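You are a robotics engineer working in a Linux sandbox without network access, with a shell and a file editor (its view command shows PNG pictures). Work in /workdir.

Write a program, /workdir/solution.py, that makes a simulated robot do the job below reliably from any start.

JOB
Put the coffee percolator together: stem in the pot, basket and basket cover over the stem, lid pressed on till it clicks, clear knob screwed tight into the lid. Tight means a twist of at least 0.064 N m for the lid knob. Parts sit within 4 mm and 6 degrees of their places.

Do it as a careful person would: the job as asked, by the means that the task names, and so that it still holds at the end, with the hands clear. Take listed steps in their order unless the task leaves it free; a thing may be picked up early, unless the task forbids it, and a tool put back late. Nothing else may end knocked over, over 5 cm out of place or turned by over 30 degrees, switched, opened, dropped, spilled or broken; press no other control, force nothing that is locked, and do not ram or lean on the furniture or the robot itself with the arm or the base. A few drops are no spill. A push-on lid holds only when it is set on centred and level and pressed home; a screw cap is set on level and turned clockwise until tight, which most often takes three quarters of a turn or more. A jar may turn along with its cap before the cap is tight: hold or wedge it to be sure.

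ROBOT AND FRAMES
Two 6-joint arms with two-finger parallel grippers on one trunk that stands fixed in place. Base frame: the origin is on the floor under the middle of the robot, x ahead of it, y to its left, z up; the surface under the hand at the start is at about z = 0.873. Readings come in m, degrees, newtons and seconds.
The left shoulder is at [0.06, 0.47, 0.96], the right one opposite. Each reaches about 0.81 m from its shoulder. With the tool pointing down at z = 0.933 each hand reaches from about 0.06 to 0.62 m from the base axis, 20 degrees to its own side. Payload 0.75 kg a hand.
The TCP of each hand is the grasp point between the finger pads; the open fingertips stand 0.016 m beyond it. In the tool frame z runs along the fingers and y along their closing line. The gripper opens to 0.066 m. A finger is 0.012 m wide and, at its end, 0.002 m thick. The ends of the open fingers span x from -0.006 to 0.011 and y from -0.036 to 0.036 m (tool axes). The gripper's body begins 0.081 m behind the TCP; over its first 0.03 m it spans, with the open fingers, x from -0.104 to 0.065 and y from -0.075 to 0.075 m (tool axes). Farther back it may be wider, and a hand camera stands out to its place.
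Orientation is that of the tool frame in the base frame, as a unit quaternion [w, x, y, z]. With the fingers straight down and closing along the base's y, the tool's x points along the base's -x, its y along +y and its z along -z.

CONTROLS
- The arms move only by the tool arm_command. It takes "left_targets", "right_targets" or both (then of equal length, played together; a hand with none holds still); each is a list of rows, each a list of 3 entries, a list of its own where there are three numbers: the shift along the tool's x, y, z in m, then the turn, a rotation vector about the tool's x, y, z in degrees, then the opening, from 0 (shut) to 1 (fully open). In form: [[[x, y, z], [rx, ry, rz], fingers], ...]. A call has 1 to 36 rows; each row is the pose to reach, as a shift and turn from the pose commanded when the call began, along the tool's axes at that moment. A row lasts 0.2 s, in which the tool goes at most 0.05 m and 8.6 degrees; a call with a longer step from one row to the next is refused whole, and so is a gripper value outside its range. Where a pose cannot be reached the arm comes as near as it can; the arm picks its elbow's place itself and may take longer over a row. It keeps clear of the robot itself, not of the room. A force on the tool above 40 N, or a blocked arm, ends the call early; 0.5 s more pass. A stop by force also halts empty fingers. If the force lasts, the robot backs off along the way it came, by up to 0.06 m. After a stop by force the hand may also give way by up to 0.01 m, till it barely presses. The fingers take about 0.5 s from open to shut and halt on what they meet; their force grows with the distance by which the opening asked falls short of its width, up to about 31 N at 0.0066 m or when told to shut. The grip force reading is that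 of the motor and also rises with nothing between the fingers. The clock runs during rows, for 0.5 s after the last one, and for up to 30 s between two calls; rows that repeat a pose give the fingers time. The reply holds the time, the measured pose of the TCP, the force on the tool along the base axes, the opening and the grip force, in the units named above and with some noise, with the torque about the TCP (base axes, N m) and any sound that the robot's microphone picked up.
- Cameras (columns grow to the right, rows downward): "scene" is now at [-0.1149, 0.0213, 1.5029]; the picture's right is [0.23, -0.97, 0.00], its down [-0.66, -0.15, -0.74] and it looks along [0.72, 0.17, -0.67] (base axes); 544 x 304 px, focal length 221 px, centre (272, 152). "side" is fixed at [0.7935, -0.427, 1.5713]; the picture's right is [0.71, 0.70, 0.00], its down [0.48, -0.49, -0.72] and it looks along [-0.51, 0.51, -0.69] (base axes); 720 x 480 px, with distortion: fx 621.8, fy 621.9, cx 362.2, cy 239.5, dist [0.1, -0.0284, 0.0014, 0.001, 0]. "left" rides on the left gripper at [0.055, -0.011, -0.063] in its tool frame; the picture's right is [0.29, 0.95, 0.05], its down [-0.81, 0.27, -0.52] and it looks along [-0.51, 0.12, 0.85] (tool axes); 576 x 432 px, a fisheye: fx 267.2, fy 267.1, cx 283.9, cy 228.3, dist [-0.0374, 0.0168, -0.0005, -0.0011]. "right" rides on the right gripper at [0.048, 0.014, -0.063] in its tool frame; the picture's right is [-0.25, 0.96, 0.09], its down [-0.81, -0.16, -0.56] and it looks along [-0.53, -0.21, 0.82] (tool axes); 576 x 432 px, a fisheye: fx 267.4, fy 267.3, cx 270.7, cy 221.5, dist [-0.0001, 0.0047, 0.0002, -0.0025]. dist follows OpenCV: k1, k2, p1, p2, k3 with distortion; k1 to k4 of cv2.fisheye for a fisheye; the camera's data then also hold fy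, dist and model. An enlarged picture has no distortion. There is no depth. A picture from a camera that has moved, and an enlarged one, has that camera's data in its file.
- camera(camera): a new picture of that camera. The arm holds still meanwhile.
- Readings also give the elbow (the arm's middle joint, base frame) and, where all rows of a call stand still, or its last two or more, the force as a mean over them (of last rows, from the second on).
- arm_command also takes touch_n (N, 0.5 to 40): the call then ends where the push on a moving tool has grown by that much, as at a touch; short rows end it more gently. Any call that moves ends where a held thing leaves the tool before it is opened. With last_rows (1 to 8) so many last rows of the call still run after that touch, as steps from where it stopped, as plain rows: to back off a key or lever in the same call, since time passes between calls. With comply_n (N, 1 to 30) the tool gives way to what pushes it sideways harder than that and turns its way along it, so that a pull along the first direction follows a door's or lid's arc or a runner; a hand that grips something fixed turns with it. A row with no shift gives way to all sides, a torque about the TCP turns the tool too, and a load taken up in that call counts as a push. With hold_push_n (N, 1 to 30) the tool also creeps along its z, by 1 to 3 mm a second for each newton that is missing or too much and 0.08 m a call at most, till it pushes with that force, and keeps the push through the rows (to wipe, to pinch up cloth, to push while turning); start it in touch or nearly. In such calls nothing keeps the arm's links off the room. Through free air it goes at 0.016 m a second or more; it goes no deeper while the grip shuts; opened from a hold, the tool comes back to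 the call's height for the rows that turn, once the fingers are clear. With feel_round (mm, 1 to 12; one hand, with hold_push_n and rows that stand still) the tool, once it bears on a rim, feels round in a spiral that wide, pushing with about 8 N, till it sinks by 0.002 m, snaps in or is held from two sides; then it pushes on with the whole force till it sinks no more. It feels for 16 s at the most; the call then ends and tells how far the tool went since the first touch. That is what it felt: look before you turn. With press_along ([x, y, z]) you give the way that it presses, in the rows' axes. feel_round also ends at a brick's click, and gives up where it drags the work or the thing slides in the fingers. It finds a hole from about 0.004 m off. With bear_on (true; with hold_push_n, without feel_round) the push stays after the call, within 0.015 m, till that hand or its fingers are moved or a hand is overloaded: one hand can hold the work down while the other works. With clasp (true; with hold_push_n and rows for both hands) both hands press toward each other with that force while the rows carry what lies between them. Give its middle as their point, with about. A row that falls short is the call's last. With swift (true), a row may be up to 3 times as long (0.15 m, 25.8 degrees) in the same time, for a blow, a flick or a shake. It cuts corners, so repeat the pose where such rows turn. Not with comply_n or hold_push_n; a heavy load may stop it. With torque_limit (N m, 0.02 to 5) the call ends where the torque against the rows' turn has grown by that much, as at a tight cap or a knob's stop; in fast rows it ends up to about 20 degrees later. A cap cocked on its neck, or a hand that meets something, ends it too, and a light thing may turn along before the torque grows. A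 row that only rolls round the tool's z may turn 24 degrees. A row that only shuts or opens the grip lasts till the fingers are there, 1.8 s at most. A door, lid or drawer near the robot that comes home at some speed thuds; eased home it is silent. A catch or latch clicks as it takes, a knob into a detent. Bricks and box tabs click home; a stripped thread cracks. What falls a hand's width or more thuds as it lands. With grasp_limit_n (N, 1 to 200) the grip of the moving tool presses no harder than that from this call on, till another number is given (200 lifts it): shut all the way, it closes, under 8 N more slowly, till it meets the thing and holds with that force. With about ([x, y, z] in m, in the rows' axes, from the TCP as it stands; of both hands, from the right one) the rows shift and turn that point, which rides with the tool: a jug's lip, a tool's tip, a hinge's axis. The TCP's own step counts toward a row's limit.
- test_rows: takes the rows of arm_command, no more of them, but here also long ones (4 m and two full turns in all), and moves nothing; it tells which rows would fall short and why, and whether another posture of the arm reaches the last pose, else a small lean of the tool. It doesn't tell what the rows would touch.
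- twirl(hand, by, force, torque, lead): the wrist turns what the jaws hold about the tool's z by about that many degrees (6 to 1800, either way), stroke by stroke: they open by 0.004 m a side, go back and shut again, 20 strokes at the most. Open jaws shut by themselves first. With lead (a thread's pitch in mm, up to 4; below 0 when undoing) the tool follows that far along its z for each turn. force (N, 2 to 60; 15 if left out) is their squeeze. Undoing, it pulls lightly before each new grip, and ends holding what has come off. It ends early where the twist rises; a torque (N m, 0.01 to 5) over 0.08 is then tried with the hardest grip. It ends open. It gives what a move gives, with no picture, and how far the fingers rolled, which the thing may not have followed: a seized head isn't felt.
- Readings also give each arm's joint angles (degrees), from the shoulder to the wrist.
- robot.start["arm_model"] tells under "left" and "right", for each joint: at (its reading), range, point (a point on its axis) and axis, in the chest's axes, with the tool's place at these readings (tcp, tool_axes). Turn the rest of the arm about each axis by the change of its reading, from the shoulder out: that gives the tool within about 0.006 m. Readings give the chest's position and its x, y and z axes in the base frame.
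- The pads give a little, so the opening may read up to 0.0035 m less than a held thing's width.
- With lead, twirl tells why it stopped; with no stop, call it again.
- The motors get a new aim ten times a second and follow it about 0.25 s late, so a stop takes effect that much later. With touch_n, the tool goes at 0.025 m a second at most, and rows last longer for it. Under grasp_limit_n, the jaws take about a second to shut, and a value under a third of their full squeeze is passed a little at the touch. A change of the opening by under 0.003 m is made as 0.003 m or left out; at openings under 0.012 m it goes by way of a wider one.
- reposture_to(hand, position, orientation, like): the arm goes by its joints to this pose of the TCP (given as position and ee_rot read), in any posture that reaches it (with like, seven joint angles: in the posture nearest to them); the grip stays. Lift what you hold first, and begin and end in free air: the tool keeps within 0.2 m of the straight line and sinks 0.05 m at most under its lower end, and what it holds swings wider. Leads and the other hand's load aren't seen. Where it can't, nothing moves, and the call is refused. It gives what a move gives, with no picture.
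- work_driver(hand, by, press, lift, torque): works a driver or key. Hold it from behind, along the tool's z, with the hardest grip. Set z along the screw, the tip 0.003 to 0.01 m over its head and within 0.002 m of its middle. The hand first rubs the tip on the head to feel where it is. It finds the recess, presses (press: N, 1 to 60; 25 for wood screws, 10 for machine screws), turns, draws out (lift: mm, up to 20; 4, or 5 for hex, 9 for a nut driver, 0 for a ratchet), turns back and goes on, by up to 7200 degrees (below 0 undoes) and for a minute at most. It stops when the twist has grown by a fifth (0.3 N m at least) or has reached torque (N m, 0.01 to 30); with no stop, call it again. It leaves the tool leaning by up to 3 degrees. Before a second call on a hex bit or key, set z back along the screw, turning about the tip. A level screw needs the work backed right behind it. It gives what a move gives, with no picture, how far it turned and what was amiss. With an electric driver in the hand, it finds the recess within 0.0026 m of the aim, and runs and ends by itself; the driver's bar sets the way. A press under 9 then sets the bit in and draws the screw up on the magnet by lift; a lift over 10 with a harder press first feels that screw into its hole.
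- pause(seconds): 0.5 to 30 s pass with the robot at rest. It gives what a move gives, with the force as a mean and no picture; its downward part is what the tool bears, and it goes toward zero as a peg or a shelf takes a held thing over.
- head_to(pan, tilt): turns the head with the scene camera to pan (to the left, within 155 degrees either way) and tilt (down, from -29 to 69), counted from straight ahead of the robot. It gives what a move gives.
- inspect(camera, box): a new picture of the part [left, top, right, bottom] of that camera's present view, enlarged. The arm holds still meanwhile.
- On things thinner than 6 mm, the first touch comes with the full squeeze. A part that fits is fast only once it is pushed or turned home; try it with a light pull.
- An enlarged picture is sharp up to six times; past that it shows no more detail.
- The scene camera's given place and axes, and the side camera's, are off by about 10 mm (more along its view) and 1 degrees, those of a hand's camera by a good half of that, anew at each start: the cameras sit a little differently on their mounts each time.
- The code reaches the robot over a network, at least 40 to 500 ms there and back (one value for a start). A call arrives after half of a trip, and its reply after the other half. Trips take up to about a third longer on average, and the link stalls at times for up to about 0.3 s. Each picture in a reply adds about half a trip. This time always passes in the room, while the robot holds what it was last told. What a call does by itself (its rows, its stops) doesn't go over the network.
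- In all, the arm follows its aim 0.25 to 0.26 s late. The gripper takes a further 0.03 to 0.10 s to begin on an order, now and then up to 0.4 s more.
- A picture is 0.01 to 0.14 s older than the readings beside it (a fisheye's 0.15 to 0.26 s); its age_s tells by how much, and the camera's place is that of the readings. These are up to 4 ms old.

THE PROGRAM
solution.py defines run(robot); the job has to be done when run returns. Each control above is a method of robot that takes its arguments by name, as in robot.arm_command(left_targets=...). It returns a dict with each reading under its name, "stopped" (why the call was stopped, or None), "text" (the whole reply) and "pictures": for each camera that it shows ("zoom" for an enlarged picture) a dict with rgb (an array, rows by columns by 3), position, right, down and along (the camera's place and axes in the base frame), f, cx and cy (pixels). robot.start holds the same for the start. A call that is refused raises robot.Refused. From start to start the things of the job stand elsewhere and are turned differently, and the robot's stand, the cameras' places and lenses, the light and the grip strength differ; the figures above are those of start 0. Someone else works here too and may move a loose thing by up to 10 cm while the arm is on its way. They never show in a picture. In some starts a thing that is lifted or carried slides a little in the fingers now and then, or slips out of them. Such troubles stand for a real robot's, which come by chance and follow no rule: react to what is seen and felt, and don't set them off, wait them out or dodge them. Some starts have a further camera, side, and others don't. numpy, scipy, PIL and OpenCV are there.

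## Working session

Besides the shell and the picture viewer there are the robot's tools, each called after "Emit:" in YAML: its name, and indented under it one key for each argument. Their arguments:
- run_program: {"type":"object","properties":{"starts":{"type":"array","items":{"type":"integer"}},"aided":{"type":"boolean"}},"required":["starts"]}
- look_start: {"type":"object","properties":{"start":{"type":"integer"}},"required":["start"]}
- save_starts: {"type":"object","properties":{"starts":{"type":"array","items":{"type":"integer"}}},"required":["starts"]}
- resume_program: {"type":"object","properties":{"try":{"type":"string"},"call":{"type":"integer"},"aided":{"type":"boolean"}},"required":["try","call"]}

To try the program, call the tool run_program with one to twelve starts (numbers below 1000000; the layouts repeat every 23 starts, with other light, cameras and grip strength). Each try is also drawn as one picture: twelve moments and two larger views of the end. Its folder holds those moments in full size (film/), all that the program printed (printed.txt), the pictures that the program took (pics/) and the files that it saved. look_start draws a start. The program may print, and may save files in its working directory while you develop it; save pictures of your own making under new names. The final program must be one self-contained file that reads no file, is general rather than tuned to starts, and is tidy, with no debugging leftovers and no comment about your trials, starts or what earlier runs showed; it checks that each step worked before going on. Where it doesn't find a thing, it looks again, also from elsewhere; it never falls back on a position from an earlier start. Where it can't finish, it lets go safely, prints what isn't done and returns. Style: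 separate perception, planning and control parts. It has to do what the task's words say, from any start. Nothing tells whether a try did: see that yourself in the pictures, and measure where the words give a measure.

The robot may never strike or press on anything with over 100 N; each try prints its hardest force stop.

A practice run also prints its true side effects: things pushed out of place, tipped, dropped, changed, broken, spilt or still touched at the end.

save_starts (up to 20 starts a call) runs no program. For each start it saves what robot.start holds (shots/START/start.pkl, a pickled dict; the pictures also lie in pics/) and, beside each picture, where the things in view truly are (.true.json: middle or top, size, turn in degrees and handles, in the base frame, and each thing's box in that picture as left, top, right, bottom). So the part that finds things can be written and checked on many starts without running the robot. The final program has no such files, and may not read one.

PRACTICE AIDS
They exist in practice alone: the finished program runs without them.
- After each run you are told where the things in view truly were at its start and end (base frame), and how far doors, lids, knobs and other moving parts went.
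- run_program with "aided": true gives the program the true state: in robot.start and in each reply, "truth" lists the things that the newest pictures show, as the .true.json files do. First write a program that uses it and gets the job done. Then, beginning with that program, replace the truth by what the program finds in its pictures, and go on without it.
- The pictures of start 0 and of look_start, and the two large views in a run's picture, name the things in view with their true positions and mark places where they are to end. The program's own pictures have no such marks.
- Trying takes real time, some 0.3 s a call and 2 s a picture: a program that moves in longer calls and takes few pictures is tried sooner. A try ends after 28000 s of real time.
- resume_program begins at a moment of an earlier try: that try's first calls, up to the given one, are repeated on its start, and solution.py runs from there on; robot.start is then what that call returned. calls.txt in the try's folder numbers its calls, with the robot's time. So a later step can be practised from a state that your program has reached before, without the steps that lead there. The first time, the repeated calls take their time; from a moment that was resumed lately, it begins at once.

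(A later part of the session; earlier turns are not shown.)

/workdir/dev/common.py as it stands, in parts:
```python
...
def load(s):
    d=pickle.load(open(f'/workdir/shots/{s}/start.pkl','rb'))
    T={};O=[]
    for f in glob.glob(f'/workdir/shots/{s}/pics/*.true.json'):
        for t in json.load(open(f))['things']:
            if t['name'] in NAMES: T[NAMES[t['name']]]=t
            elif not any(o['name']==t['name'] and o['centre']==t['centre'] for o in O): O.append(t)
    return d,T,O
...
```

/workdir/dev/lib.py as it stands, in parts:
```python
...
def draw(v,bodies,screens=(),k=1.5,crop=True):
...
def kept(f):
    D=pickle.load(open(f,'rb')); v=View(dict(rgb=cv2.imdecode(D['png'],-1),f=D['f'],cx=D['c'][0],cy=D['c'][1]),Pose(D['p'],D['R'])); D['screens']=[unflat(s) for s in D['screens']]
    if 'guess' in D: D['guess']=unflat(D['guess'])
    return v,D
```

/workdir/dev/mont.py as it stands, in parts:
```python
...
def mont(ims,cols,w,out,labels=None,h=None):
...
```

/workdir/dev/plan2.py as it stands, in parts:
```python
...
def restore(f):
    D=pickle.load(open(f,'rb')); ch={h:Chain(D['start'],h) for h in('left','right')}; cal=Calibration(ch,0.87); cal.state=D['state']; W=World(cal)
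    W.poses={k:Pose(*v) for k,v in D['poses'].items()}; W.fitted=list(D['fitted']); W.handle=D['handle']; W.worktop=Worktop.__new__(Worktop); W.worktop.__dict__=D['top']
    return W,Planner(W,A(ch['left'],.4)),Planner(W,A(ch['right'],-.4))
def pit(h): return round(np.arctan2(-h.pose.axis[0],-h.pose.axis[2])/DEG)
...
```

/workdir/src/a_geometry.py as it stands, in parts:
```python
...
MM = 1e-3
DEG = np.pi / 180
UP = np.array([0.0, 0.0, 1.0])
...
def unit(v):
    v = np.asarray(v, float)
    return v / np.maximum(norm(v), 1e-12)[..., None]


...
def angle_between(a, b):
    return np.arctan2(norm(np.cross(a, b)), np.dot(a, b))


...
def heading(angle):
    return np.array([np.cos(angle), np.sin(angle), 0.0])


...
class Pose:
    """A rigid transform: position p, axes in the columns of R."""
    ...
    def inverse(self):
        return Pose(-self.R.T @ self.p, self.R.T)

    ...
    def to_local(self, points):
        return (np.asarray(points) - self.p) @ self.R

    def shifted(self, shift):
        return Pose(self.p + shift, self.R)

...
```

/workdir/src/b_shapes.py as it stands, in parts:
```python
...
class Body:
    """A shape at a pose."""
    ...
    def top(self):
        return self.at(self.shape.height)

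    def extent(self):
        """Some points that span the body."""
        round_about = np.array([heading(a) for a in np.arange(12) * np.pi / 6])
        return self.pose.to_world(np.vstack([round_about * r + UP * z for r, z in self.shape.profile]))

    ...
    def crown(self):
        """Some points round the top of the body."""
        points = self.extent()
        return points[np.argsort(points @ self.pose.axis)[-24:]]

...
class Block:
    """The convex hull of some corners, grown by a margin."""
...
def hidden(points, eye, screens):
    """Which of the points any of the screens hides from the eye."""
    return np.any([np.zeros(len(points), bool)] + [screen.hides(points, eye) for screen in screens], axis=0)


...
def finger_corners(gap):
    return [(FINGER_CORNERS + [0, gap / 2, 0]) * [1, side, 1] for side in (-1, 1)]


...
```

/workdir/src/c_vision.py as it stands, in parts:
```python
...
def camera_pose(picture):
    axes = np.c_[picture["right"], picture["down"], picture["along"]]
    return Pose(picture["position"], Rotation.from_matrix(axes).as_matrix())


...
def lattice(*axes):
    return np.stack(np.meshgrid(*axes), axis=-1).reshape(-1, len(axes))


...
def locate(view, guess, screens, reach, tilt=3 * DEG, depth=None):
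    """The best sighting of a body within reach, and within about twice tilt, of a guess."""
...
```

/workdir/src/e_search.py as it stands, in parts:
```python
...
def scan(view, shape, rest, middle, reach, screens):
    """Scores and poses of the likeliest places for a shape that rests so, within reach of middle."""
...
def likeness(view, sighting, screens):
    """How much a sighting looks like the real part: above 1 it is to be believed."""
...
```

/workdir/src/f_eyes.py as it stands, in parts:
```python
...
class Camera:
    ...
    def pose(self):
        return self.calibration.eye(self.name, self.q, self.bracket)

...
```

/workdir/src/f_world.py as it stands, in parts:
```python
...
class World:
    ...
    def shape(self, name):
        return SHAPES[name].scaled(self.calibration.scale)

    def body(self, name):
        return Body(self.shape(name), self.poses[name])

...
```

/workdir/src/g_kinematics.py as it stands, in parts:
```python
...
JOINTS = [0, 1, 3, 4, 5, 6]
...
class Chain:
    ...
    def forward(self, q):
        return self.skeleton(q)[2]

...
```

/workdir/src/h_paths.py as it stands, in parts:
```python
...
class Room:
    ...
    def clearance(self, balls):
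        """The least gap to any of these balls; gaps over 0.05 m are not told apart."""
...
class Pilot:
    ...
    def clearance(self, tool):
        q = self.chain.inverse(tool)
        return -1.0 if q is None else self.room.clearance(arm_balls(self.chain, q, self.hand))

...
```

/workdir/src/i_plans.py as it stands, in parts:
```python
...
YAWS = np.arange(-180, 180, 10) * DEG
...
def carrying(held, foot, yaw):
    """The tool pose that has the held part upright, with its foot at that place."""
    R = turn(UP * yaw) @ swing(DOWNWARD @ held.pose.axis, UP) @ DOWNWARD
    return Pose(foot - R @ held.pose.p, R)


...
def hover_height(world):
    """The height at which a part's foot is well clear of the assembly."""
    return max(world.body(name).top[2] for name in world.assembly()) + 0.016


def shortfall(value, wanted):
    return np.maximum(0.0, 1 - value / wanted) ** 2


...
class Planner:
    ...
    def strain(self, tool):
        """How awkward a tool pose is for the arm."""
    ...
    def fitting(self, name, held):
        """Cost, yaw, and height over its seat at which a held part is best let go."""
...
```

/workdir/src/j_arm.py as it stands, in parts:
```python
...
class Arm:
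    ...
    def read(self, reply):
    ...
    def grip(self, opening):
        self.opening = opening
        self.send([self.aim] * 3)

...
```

```bash
cd /workdir; cat dev/dbg.py dev/t_full.py dev/plan2.py dev/lib.py dev/resume.py dev/t_res.py dev/brief.sh; cat dev/mk.sh
```

```text
import pickle,os,time
NAMES={'percolator pot':'pot','percolator stem':'stem','percolator basket':'basket','basket cover':'cover','percolator lid':'lid','lid knob':'knob'}
np.set_printoptions(precision=1,suppress=True,linewidth=200)
NP=[0]; LOG=open('log.txt','w'); CALLS=[0]; NOW=[0]
def log(*a): print(f'[{CALLS[0]} {NOW[0]:.0f}s]',*a,file=LOG,flush=True)
def snap(v,bodies,screens,tag):
    k=min(1.5,1400/v.rgb.shape[1]); im=cv2.resize(np.ascontiguousarray(v.rgb[...,::-1]),None,fx=k,fy=k,interpolation=cv2.INTER_CUBIC)
    for b in bodies:
        P,T,_=v.open_outline(b,screens)
        if len(P)==0: continue
        u,n=v.trace(P,T); w=v.match(u,n,1.2)[1]; u=(u+.5)*k-.5
        for i,x in enumerate(u): cv2.circle(im,tuple(np.rint(x*16).astype(int)),12,(0,0,255) if w[i]<0.4 else (0,255,255),-1,cv2.LINE_AA,4)
    NP[0]+=1; cv2.imwrite(f'v{NP[0]:03d}_{tag}.jpg',im)
class Counting:
    def __init__(s,r): s._r=r
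    def __getattr__(s,k):
        f=getattr(s._r,k)
        if k in('start','Refused'): return f
        def g(**a):
            CALLS[0]+=1; r=f(**a); NOW[0]=r.get('time',NOW[0])
            if r.get('heard') or r.get('stopped'): log('!!',r.get('heard'),r.get('stopped'))
            return r
        return g
def keep(v,tag,**more):
    pickle.dump(dict(png=cv2.imencode('.png',v.rgb)[1],f=v.focal,c=v.centre+.5,p=v.pose.p,R=v.pose.R,**more),open(f'v{NP[0]:03d}_{tag}.pkl','wb'))
def flat(b): return ('block',b.planes) if isinstance(b,Block) else (nameof(b.shape),b.shape.scale,b.pose.p,b.pose.R)
def nameof(shape): return next(k for k in SHAPES if SHAPES[k].drawing[0] is shape.drawing[0])
_locate,_find=locate,find; DEPTH=[0]
def locate(view,guess,screens,reach,*a,**k):
    g=_locate(view,guess,screens,reach,*a,**k)
    if isinstance(guess.shape,Fingers): log('  fingers %.2f'%g.score)
    elif not DEPTH[0]:
        n=nameof(guess.shape); snap(view,[g],screens,n); keep(view,n,guess=flat(guess),screens=[flat(s) for s in screens],reach=reach); h=g.shape.pivot
        log(f'  v{NP[0]} {n} sc {g.score:.2f} sh {g.shown:.2f} lk {likeness(view,g,screens):.2f} r{reach/MM:.0f} d',(g.at(h)-guess.at(h))/MM,'tilt',g.pose.axis[:2]/DEG)
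    return g
def find(view,shape,rests,middle,reach,screens,depth):
    DEPTH[0]+=1; g=_find(view,shape,rests,middle,reach,screens,depth); DEPTH[0]-=1; n=nameof(shape)
    if view.camera!='scene' or not g or n=='knob' or CALLS[0]>12: snap(view,[g] if g else [],screens,'find_'+n)
    if view.camera!='scene' or not g or CALLS[0]>12: keep(view,'find_'+n,name=n,scale=shape.scale,middle=middle,reach=reach,screens=[flat(s) for s in screens])
    log(f'  v{NP[0]} find {n} {view.camera} rests {len(rests)}',g and f'lk {likeness(view,g,screens):.2f} {g.pose.p/MM} {g.pose.axis[2]:.2f}')
    return g
def trace(cls,*names):
    for n in names:
        def make(f,n=n):
            def g(s,*a,**k):
                log(n.upper(),getattr(getattr(s,'arm',None),'side',''),*[x if isinstance(x,(str,int,float)) else x/MM for x in a if isinstance(x,(str,int,np.ndarray)) and np.ndim(x)<2])
                try: return f(s,*a,**k)
                except Trouble as e:
                    if not getattr(e,'seen',0): e.seen=1; log('TROUBLE',e)
                    raise
            return g
        if hasattr(cls,n): setattr(cls,n,make(getattr(cls,n)))
def dump(job,tag):
    w=job.world; pickle.dump(dict(start={k:v for k,v in job.robot.start.items() if k!='pictures'},state=w.calibration.state[:32],cov=w.calibration.covariance,poses={k:(p.p,p.R) for k,p in w.poses.items()},fitted=w.fitted,handle=w.handle,top=w.worktop.__dict__,calls=CALLS[0],side=job.worker.arm.side,calibrated=[h.calibrated for h in(job.worker,job.helper)]),open(f'state_{tag}.pkl','wb'))
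trace(Scout,'calibrate','face'); trace(Job,'survey','seek','seek_in_pot','relocate','recover','put_aside')
trace(Hand,'take','set_down','draw_pot','set_in','let_go','seated','turn_knob','press_home','give_up_load')
def after(cls,n,fn):
    f=getattr(cls,n)
    def g(s,*a,**k):
        r=f(s,*a,**k); fn(s,r,*a); return r
    setattr(cls,n,g)
def pit(h): return round(np.arctan2(-h.pose.axis[0],-h.pose.axis[2])/DEG)
after(Arm,'settle',lambda s,r,*a:log('  settle',r/MM))
after(Hand,'take',lambda s,r,n,h,*y:log('  took gap %.1f pitch %d'%(s.arm.gap/MM,pit(h)),'q',s.arm.q/DEG))
after(Hand,'lower',lambda s,r,e,d:log('  lower',r,'miss',s.arm.miss(e.shifted(-UP*d),s.held.pose.p)[:3]/MM,'depth %.1f'%(d/MM),'q',s.arm.q/DEG))
after(Hand,'aim_for',lambda s,r,n,y:log('  aim',(r-s.world.poses['pot'].p)/MM,'potz %.1f'%((s.world.poses['pot'].p[2]-s.world.counter)/MM)))
after(Hand,'turn_knob',lambda s,r,t,f:log('  twists',r,len(t),[round(x*100) for x in t[-16:]]))
after(Hand,'seated',lambda s,r,n:log('  seated',n,r))
after(Scout,'face',lambda s,r,*a:r or log('  face False'))
after(Job,'survey',lambda s,r:dump(s,'survey'))
LAST=[0]; after(Camera,'look',lambda s,r,*a:LAST.__setitem__(0,r))
_examine=Scout.examine
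def examine(s,name,place,tilts,reach):
    DEPTH[0]+=1; v,g=_examine(s,name,place,tilts,reach); DEPTH[0]-=1; S=s.screens(name)
    snap(v,[g] if g else [],S,'exam_'+name); keep(v,'exam_'+name,name=name,scale=s.calibration.scale,place=place,tilts=tilts,reach=reach,screens=[flat(x) for x in S])
    log(f'  v{NP[0]} examine {name}',g and f'sc {g.score:.2f} sh {g.shown:.2f} {g.middle/MM} tilt {angle_between(UP,g.pose.axis)/DEG:.0f} way {bearing(g.pose.axis)/DEG:.0f}'); return v,g
Scout.examine=examine
_step=Job.step
def step(s):
    if s.surveyed and not any(h.load for h in s.hands) and not s.upset: dump(s,'c%03d'%CALLS[0])
    try: _step(s)
    except Trouble as e:
        if not getattr(e,'seen',0): log('TROUBLE',e)
        raise
Job.step=step
_run=run
def run(robot):
    _run(Counting(robot)); log('END')
from lib import *
class A:
    def __init__(s,ch,y): s.chain=ch; s.q=ch.inverse(Pose([0.28,y,1.15],attitude(0,0))); s.gap=0.04
def restore(f):
    D=pickle.load(open(f,'rb')); ch={h:Chain(D['start'],h) for h in('left','right')}; cal=Calibration(ch,0.87); cal.state=D['state']; W=World(cal)
    W.poses={k:Pose(*v) for k,v in D['poses'].items()}; W.fitted=list(D['fitted']); W.handle=D['handle']; W.worktop=Worktop.__new__(Worktop); W.worktop.__dict__=D['top']
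    return W,Planner(W,A(ch['left'],.4)),Planner(W,A(ch['right'],-.4))
def pit(h): return round(np.arctan2(-h.pose.axis[0],-h.pose.axis[2])/DEG)
class Fake:
    "stands in for a Hand: does every move at once"
    def __init__(s,p,tag,o): s.planner,s.tag,s.o,s.W=p,tag,o,p.world; s.load=None; s.calibrated=tag=='L'; s.arm=p.arm
    def park(s): pass
    def calibrate(s,n): s.calibrated=True
    def pick(s,k,g): s.load=k; s.h=g[0]; s.c=s.planner.grip(k)[0]; del s.W.poses[k]
    def set_down(s,sp): s.o.append(f'[{s.tag} {s.load} p{pit(s.h)} >{sp[0]:.2f},{sp[1]:.2f}]'); s.W.put(s.load,Pose(sp)); s.load=None
    def draw_pot(s,sp):
        c,g=s.planner.rim_grip(sp)
        if not g: raise Trouble('no rim grip')
        s.o.append(f"[{s.tag} pot c{c:.1f} {s.planner.reach(s.W.poses['pot'].p):.2f}>{s.planner.reach(sp):.2f} p{pit(g[0])}]"); s.W.put('pot',Pose(sp))
    def set_in(s,k): s.o.append(f'{k[:3]} c{s.c:.1f} p{pit(s.h)}'+(f' d{s.planner.fitting(k,s.h)[2]/MM:.0f}' if k=='basket' else ''))
    def press_home(s): return True
    def let_go(s,r): s.W.put(s.load,s.W.seat(s.load)); s.load=None
    def seated(s,k): return True
def simulate(W,L,R):
    o=[]; J=Job.__new__(Job); J.world=W; J.hands=J.worker,J.helper=[Fake(L,'L',o),Fake(R,'R',o)]; J.moved=[]
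    for i in range(16):
        k=next((k for k in ORDER if k not in W.fitted),None)
        if k is None or k not in W.poses: break
        try:
            J.fetch(k)
            if J.worker.load: J.fit(k); W.fitted.append(k)
        except Trouble as e: o.append(f'FAIL {e}'); break
    else: o.append('LOOP')
    return ' '.join(o)
if __name__=='__main__':
    for pat in sys.argv[1:]:
        for f in sorted(glob.glob(f'/workdir/runs/{pat}*/state_survey.pkl')):
            t=time.time(); print(f.split('/')[-2][4:],simulate(*restore(f)),round(time.time()-t))
import sys,glob,time,pickle; sys.path.insert(0,'/workdir/dev')
for _f in sorted(glob.glob('/workdir/src/*.py')): exec(compile(open(_f).read(),_f,'exec'))
from common import load,starts,logpics,NAMES
from mont import mont
np.set_printoptions(precision=3,suppress=True,linewidth=200)
def draw(v,bodies,screens=(),k=1.5,crop=True):
    im=cv2.resize(np.ascontiguousarray(v.rgb[...,::-1]),None,fx=k,fy=k,interpolation=cv2.INTER_CUBIC); U=[]
    for b in bodies if isinstance(bodies,list) else [bodies]:
        P,T,_=v.open_outline(b,screens)
        if len(P)==0: continue
        u,n=v.trace(P,T); w=v.match(u,n,1.2)[1]; u=(u+.5)*k-.5; U.append(u)
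        for i,x in enumerate(u): cv2.circle(im,tuple(np.rint(x*16).astype(int)),12,(0,0,255) if w[i]<0.4 else (0,255,255),-1,cv2.LINE_AA,4)
    if crop and U:
        u=np.vstack(U); a=np.maximum(u.min(0)-30,0).astype(int); b=np.maximum(u.max(0)+30,a+10).astype(int); im=im[a[1]:b[1],a[0]:b[0]]
    return im
def truebody(t,name,scale=1): return Body(SHAPES[name].scaled(scale),Pose(t['centre'][:2]+[(t['foot_top_z'][0]+t['foot_top_z'][1]+t['centre'][2])/3-SHAPES[name].height*scale/2]))
def truescale(T): return np.sum([T[k]['size'][2]+(T[k]['size'][1]+T[k]['size'][0] if k!='pot' else 0) for k in T])/np.sum([SHAPES[k].height+(4*SHAPES[k].radius if k!='pot' else 0) for k in T])
def unflat(t):
    if t[0]=='block': b=Block.__new__(Block); b.planes=t[1]; return b
    return Body(SHAPES[t[0]].scaled(t[1]),Pose(t[2],t[3]))
def kept(f):
    D=pickle.load(open(f,'rb')); v=View(dict(rgb=cv2.imdecode(D['png'],-1),f=D['f'],cx=D['c'][0],cy=D['c'][1]),Pose(D['p'],D['R'])); D['screens']=[unflat(s) for s in D['screens']]
    if 'guess' in D: D['guess']=unflat(D['guess'])
    return v,D
def restored(robot,f):
    D=pickle.load(open(f,'rb')); robot.start={**D['start'],**{k:v for k,v in robot.start.items() if k!='pictures'},'pictures':{}}
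    r=robot.pause(seconds=0.5); robot.start.update({k:v for k,v in r.items() if k!='pictures'}); CALLS[0]=D['calls']+1
    J=Job(Counting(robot)); c,W=J.calibration,J.world; c.state,c.covariance=D['state'].copy(),D['cov']
    c.prior=c.state.copy(); c.SPREAD=np.where(np.diag(D['cov'])**.5<0.98*c.SPREAD,0.02*c.SPREAD,c.SPREAD)
    W.poses={k:Pose(*v) for k,v in D['poses'].items()}; W.fitted=list(D['fitted']); W.handle=D['handle']; W.worktop=Worktop.__new__(Worktop); W.worktop.__dict__=D['top']
    for h,k in zip(J.hands,D['calibrated']): h.calibrated=k
    J.surveyed=J.first_view=True
    return J
def truth(robot,cam='scene'): return {NAMES[t['name']]:(t['centre'],t['tilt'],t['yaw']) for t in robot.camera(camera=cam)['truth'] if t['name'] in NAMES}
def run(robot):
    t0,f,n=min([(119,'050_start142/state_c059','stem'),(224,'050_start145/state_c102','basket'),(218,'050_start152/state_c104','basket')],key=lambda c:abs(c[0]-robot.start['time']))
    J=restored(robot,f'/workdir/runs/{f}.pkl'); J.missing={n}; J.elusive={n}; J.moved=['pot']; log(f)
    st=J.step
    def step():
        st(); J.tight=n in J.world.fitted
    J.step=step; t=J.assemble(); J.leave(); log('END',t)
#!/bin/bash
# short digest of runs
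for d in /workdir/runs/$1*; do echo "== $(basename $d) $(tail -1 $d/log.txt | cut -c1-60) $(tail -1 $d/printed.txt 2>/dev/null| cut -c1-100)"; grep -E "TROUBLE|!!|SEEK|RELOCATE|False|twists True" $d/log.txt | grep -vE "twists False|snap None|RELOCATE|TROUBLE.*was stopped|^.[23]. [0-9]*s. SEEK  knob" | cut -c1-130 | uniq -f2 | head -${2:-14}; done
#!/bin/bash
cd /workdir; : > solution.py
for f in src/*.py "$@"; do [ -s solution.py ] && printf '\n\n' >> solution.py; cat $f >> solution.py; done
python3 -m py_compile solution.py && wc -l solution.py
```

```bash
cd /workdir/dev; cat > a162.py <<'E'
from plan2 import *
import json
W,L,R=restore('/workdir/runs/054_start162/state_c090.pkl')
c,g=L.grip('basket'); held=g[0]; print(c,pit(held),g[1]/DEG)
del W.poses['basket']
cost,yaw,drop=L.fitting('basket',held); print(cost,yaw/DEG,drop)
v,D=kept('/workdir/runs/054_start162/v032_pot.pkl')
v2,D2=kept('/workdir/runs/054_start162/v031_basket.pkl')
print(v.pose.p,v.pose.axis)
print(open('/workdir/runs/054_start162/pics/000_left.json').read()[:1500])
D0=pickle.load(open('/workdir/runs/054_start162/state_c090.pkl','rb'))
pic=json.load(open('/workdir/runs/054_start162/pics/000_left.json'))
E
python3 a162.py; sed -n 95,104p ../runs/054_start162/calls.txt | cut -c1-300; cat ../src/j_arm.py | head -60; grep -n "crown" -A8 ../src/b_shapes.py
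```

```text
2.288637766975063 35 -70.0
1.2027522517309488 -40.0 0.014
[0.411 0.06  1.105] [ 0.836 -0.43  -0.34 ]
{"position": [0.254, 0.1715, 1.1926], "right": [-0.2907, 0.9543, 0.0698], "down": [0.7814, 0.1946, 0.593], "along": [0.5523, 0.2269, -0.8022], "f": 291.1, "cx": 305.3, "cy": 210.7, "fy": 291.0, "dist": [-0.0304, 0.0199, 0.0005, -0.0016], "model": "fisheye", "age_s": 0.162}
95 188.4 s arm_command
96 189.6 s arm_command
97 191.4 s arm_command
98 191.4 s inspect
99 199.7 s arm_command
100 200.8 s arm_command
101 200.9 s inspect
102 201.3 s inspect
103 209.3 s arm_command
104 209.4 s inspect
# ---------------------------------------------------------------------------
# Control: one arm
# ---------------------------------------------------------------------------

SAG = np.array([0, 0.165, 0.147, 1.05, 1.0, 0]) * DEG
FRICTION = np.array([0.27, 0.22, 0.35, 0.17, 0.13, 0.3]) * DEG
FRICTION_PER_LOAD = np.array([0, 0.07, 0, 0, 0, 0]) * DEG
COMPLIANCE = np.array([0.29, 0.29, 0.29, 1.15, 1.15, 1.15]) * DEG
SCATTER_ONWARD = np.array([0.08, 0.10, 0.13, 0.15, 0.15, 0.15]) * DEG
SCATTER_BACK = np.array([0.12, 0.22, 0.33, 0.17, 0.17, 0.17]) * DEG


class Trouble(Exception):
    """A step did not go as it should."""


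class Missing(Trouble):
    """A part is not where it was believed to be."""

    def __init__(self, name):
        super().__init__(f"the {name} is not where it was expected")
        self.name = name


class Arm:
    """Moves one arm in the calibrated frame, allowing for the sag and friction of its joints."""

    def __init__(self, robot, side, calibration):
        self.robot, self.side, self.calibration = robot, side, calibration
        self.chain = calibration.chains[side]
        self.sounds = []
        self.read(robot.start)
        self.opening = self.gap
        self.sense, self.friction = np.zeros(6), FRICTION.copy()
        self.resync()

    def read(self, reply):
        self.reply = reply
        q = np.array(reply[self.side + "_joint angles"])[JOINTS] * DEG
        place = self.chain.forward(q).p
        J = self.chain.jacobian(q, place)[:3]
        miss = reply[self.side + "_position"] - place
        self.q = q + J.T @ np.linalg.solve(J @ J.T + 0.04 * np.eye(3), miss)
        self.gap = reply[self.side + "_finger_gap"]
        self.sounds += re.findall(r"[a-z]+", str(reply.get("heard") or ""))

    def resync(self):
        """Guesses the motors' aim afresh, after the robot has changed it by itself."""
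        self.aim, self.unsure = self.q + self.lag(self.q, 0), np.ones(6, bool)

    def lag(self, q, sense):
        load = self.chain.gravity(q)
        return sense * (self.friction + FRICTION_PER_LOAD * abs(load)) - SAG * load

    @property
    def tool(self):
        return self.calibration.tool(self.side, self.q)

    def joints_for(self, tool):
        q = self.chain.inverse(tool)
112:    def crown(self):
113-        """Some points round the top of the body."""
114-        points = self.extent()
115-        return points[np.argsort(points @ self.pose.axis)[-24:]]
116-
117-    def outline(self, eye):
118-        points, tangents = self.shape.outline(self.pose.to_local(eye))
119-        return self.pose.to_world(points), tangents @ self.pose.R.T
120-
```

```bash
cd /workdir; for d in runs/04[67]_* runs/054_*; do awk '/SET_IN/{n=$5; f=1; next} f&&/ pot sc/{for(i=1;i<=NF;i++) if($i=="sh") printf "%s %s  ", n, $(i+1); f=0} END{print ""}' $d/log.txt | sed "s|^|$(basename $d) |" | cut -c1-150; done
```

```text
046_start131 stem 0.83  basket 0.36  cover 0.37  lid 0.31  
046_start139 stem 0.67  basket 0.52  cover 0.50  lid 0.62  
046_start140 stem 0.79  basket 0.59  cover 0.26  lid 0.46  
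046_start141 stem 0.78  basket 0.41  cover 0.53  lid 0.48  
046_start142 stem 0.59  basket 0.22  cover 0.22  lid 0.48  
046_start143 stem 0.74  basket 0.54  cover 0.34  lid 0.41  
046_start144 stem 0.58  basket 0.34  cover 0.34  lid 0.35  
046_start145 stem 0.79  basket 0.59  cover 0.67  lid 0.65  
046_start146 stem 0.77  basket 0.51  cover 0.57  lid 0.59  
046_start147 stem 0.75  basket 0.46  cover 0.52  lid 0.32  
046_start148 stem 0.78  basket 0.56  cover 0.26  lid 0.26  
046_start149 stem 0.79  basket 0.66  cover 0.62  lid 0.67  
047_start150 stem 0.54  basket 0.19  cover 0.45  lid 0.42  
047_start151 stem 0.70  stem 0.51  stem 0.72  basket 0.69  
047_start152 stem 0.72  basket 0.58  cover 0.56  lid 0.40  
047_start153 stem 0.77  basket 0.59  cover 0.40  lid 0.42  
047_start154 stem 0.78  basket 0.46  cover 0.24  lid 0.40  
047_start155 stem 0.61  basket 0.61  cover 0.52  lid 0.49  
047_start156 stem 0.57  basket 0.39  cover 0.27  lid 0.50  
047_start157 stem 0.57  basket 0.40  cover 0.31  lid 0.53  
047_start158 stem 0.75  basket 0.51  cover 0.56  lid 0.49  
047_start159 stem 0.81  basket 0.38  cover 0.60  lid 0.44  
047_start160 stem 0.48  basket 0.36  cover 0.19  lid 0.26  
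047_start161 stem 0.78  basket 0.59  cover 0.43  lid 0.31  
054_start162 stem 0.48  basket 0.08  basket 0.08  basket 0.07  basket 0.07  basket 0.09  basket 0.08  
054_start163 stem 0.75  basket 0.27  cover 0.24  lid 0.34  
054_start164 stem 0.84  basket 0.45  cover 0.63  lid 0.35  
054_start165 
054_start166 stem 0.90  basket 0.61  cover 0.59  lid 0.63  
054_start167 stem 0.70  basket 0.37  cover 0.62  lid 0.44  
054_start168 stem 0.79  basket 0.61  cover 0.66  lid 0.58  
054_start169 stem 0.66  basket 0.56  cover 0.61  lid 0.41  
054_start170 stem 0.69  basket 0.56  cover 0.45  lid 0.45  
054_start171 stem 0.78  basket 0.62  cover 0.59  lid 0.50  
054_start172 stem 0.58  basket 0.52  cover 0.56  lid 0.48  
054_start173 stem 0.57  basket 0.46  cover 0.45  lid 0.25  
```

```bash
cd /workdir/dev; cat > a162.py <<'E'
from plan2 import *
import json
def mount_of(run,W):
    D0=pickle.load(open(f'{run}/state_survey.pkl','rb')); pic=json.load(open(f'{run}/pics/000_left.json'))
    ch=W.calibration.chains['left']; q=np.array(D0['start']['left_joint angles'])[JOINTS]*DEG
    return ch.forward(q).inverse()@camera_pose(pic)@W.calibration.mount('left'),pic
if __name__=='__main__':
    run='/workdir/runs/054_start162'
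    W,L,R=restore(run+'/state_c090.pkl')
    c,g=L.grip('basket'); held=g[0]; print(c,pit(held),g[1]/DEG)
    del W.poses['basket']; L.arm.gap=0.013
    cost,yaw,drop=L.fitting('basket',held); print(cost,yaw/DEG,drop)
    mount,pic=mount_of(run,W); print(mount.p,mount.axis)
    hover=carrying(held,np.r_[W.body('stem').top[:2],hover_height(W)],yaw)
    marks=np.vstack([W.body(p).crown() for p in('pot','stem')])
    own = [Block(corners, 3 * MM) for corners in finger_corners(L.arm.gap) + [held.extent()]]
    pilot, options = L.pilot(L.arm.gap, held), []
    for angle, offset, rise in lattice(YAWS[::3], np.arange(0.03, 0.13, 0.015), [0.005, 0.03, 0.06]):
        tool = hover.shifted(heading(angle) * offset + UP * rise)
        eye = tool @ mount
        seen = unit(marks - eye.p) @ eye.axis > np.cos(40 * DEG); a=seen.mean()
        seen &= ~hidden(tool.to_local(marks), mount.p, own)
        cost = angle_between(UP, eye.p - marks.mean(axis=0)) ** 2 + 4 * (offset + rise)
        options.append((cost + 0.3 * L.strain(tool) + 5 * shortfall(seen.mean(), 1), angle/DEG,offset,rise,a,seen[:24].mean(),seen[24:].mean(),L.strain(tool),pilot.clearance(tool),*eye.p))
    o=np.array(sorted(options)); print(o[:25])
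E
python3 a162.py
```

```text
2.288637766975063 35 -70.0
1.2027522517309488 -40.0 0.014
[ 0.042 -0.015 -0.058] [-0.554  0.215  0.804]
[[   2.44  -120.       0.06     0.005    0.667    0.       0.917    0.34     0.027    0.413    0.06     1.108]
 [   2.479 -150.       0.12     0.005    0.833    0.167    1.       0.004    0.043    0.339    0.052    1.108]
 [   2.543   90.       0.12     0.03     0.75     0.083    1.       0.018    0.05     0.443    0.232    1.133]
 [   2.553 -150.       0.12     0.03     0.792    0.083    1.       0.003    0.05     0.339    0.052    1.133]
 [   2.559 -150.       0.12     0.06     0.792    0.083    1.       0.261    0.05     0.339    0.052    1.163]
 [   2.607   90.       0.105    0.03     0.75     0.       1.       0.016    0.05     0.443    0.217    1.133]
 [   2.651   90.       0.12     0.005    0.75     0.083    1.       0.018    0.035    0.443    0.232    1.108]
 [   2.713   90.       0.105    0.005    0.75     0.       1.       0.016    0.033    0.443    0.217    1.108]
 [   3.117   90.       0.105    0.06     0.604    0.       0.792    0.015    0.05     0.443    0.217    1.163]
 [   4.774 -150.       0.105    0.005    0.833    0.167    0.208    0.003    0.035    0.352    0.06     1.108]
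 [   5.015 -150.       0.105    0.03     0.792    0.083    0.208    0.004    0.05     0.352    0.06     1.133]
 [   5.04  -150.       0.105    0.06     0.792    0.083    0.208    0.304    0.05     0.352    0.06     1.163]
 [   5.199   60.       0.03     0.005    0.75     0.083    0.       0.01     0.021    0.458    0.138    1.108]
 [   5.233 -150.       0.06     0.005    0.854    0.167    0.       0.005    0.027    0.391    0.082    1.108]
 [   5.235 -120.       0.03     0.005    0.75     0.083    0.       0.085    0.021    0.428    0.086    1.108]
 [   5.249  -90.       0.03     0.005    0.667    0.083    0.       0.563    0.021    0.443    0.082    1.108]
 [   5.25    90.       0.12     0.06     0.292    0.083    0.167    0.017    0.05     0.443    0.232    1.163]
 [   5.317 -150.       0.03     0.005    0.833    0.083    0.       0.007    0.021    0.417    0.097    1.108]
 [   5.369 -120.       0.03     0.03     0.708    0.083    0.       0.662    0.045    0.428    0.086    1.133]
 [   5.383 -180.       0.03     0.005    0.875    0.083    0.       0.007    0.021    0.413    0.112    1.108]
 [   5.385 -120.       0.045    0.005    0.75     0.083    0.       0.184    0.021    0.42     0.073    1.108]
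 [   5.411   60.       0.06     0.03     0.167    0.083    0.       0.103    0.049    0.473    0.164    1.133]
 [   5.444   60.       0.06     0.005    0.208    0.083    0.       0.013    0.027    0.473    0.164    1.108]
 [   5.47  -150.       0.045    0.005    0.833    0.083    0.       0.006    0.021    0.404    0.09     1.108]
 [   5.524   30.       0.03     0.005    0.271    0.       0.       0.168    0.021    0.469    0.127    1.108]]
```

```bash
cd /workdir/dev; cat > a165.py <<'E'
from plan2 import *
run='/workdir/runs/054_start165'
W,L,R=restore(run+'/state_c042.pkl'); print(W.counter,W.calibration.scale,W.calibration.state[:6]/DEG,W.calibration.state[24:27]/MM,W.calibration.state[27:30]/DEG); print({k:p.p for k,p in W.poses.items()})
v,D=kept(run+'/v020_find_stem.pkl'); S=D['screens']; sh=W.shape('stem')
G=sorted(scan(v,sh,Pose(),D['middle'],D['reach'],S),key=lambda g:-g[0]); ims=[]
for sc,p in G[:6]:
    g=locate(v,Body(sh,p),S,5*MM,depth=0.02); print('%.2f'%sc,p.p,'->',g.pose.p,'sc %.2f sh %.2f lk %.2f'%(g.score,g.shown,likeness(v,g,S))); ims.append(draw(v,g,S,2))
mont(ims,6,260,'/workdir/view/m.png',h=420)
E
python3 a165.py; ls ../shots | tr '\n' ' '
```

```text
0.8723279389486773 0.9936449935884945 [ 0.034  0.062  0.344 -1.735  0.93   0.411] [ -3.462   6.068 -28.323] [-0.623 -0.605 -0.409]
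{'pot': array([0.516, 0.082, 0.872]), 'stem': array([0.33 , 0.301, 0.872]), 'lid': array([ 0.383, -0.032,  0.872]), 'basket': array([0.454, 0.297, 0.872]), 'cover': array([0.37 , 0.179, 0.872]), 'knob': array([0.308, 0.119, 0.872])}
0.66 [0.334 0.338 0.872] -> [0.334 0.337 0.872] sc 0.75 sh 1.00 lk 1.10
0.42 [0.367 0.177 0.872] -> [0.363 0.18  0.893] sc 0.86 sh 0.65 lk 1.15
0.37 [0.343 0.208 0.872] -> [0.341 0.211 0.894] sc 0.53 sh 1.00 lk 0.63
0.36 [0.282 0.271 0.872] -> [0.284 0.274 0.871] sc 0.31 sh 0.95 lk 0.44
0.36 [0.338 0.191 0.872] -> [0.345 0.19  0.829] sc 0.56 sh 0.80 lk 0.69
0.35 [0.454 0.293 0.872] -> [0.459 0.295 0.866] sc 0.43 sh 0.68 lk 0.54
0 1 10 11 12 13 14 15 16 17 18 19 2 20 21 22 23 24 25 3 4 46 47 5 6 7 8 9 
```

View /workdir/view/m.png

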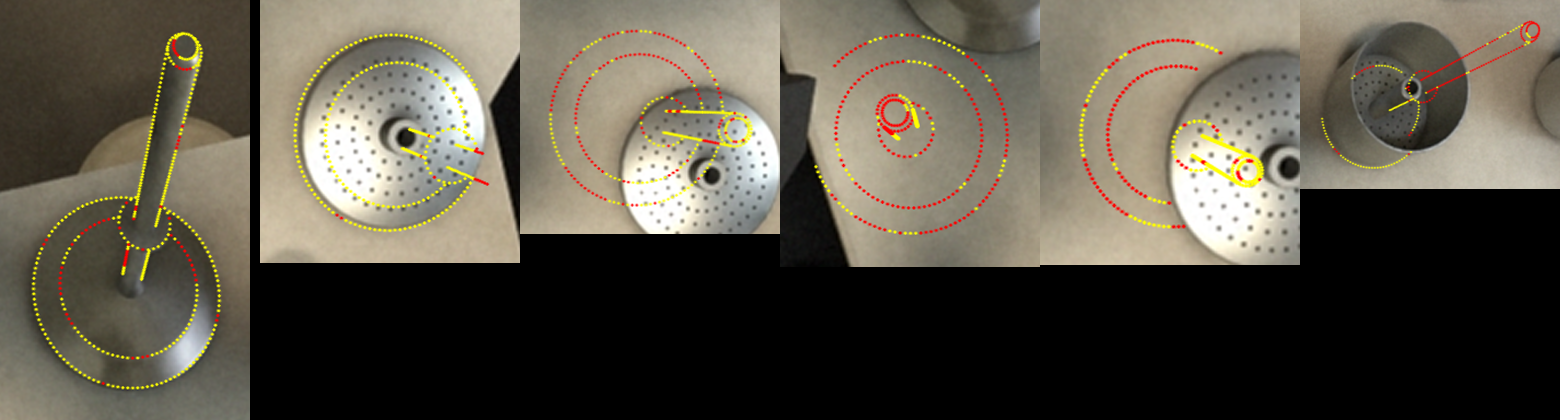

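Emit:
save_starts:
  starts: [165]

```text
shots/165: start.pkl, pics/000_scene.true.json, pics/000_right.true.json, pics/000_left.true.json, pics/000_side.true.json
```

```bash
cd /workdir; python3 - <<'E'
import json
T=json.load(open('shots/165/pics/000_side.true.json'))
T=T if isinstance(T,list) else T.get('things',T)
for t in T:
    if 'perc' in t['name'] or 'cover' in t['name'] or 'knob' in t['name']: print(t['name'],t['centre'],t.get('foot_top_z'))
E
for d in runs/04[67]_* runs/054_*; do echo -n "$(basename $d): "; awk '/CALIBRATE left/{f=1} /find knob/{f=0} f&&/ sc /{for(i=1;i<=NF;i++) if($i=="sc") s=$(i+1); for(i=1;i<=NF;i++) if($i=="lk") l=$(i+1); if(s>0.52&&l>1) g++; else b++} END{print g" good "b+0" bad"}' $d/log.txt; done | column -c 200
```

```text
percolator pot [0.513, 0.063, 0.941] [0.874, 1.008]
percolator stem [0.324, 0.269, 0.945] [0.874, 1.016]
percolator basket [0.456, 0.29, 0.896] [0.874, 0.918]
basket cover [0.37, 0.173, 0.884] [0.874, 0.893]
percolator lid [0.382, -0.037, 0.89] [0.874, 0.907]
lid knob [0.307, 0.115, 0.888] [0.874, 0.902]bash: column: command not found
```

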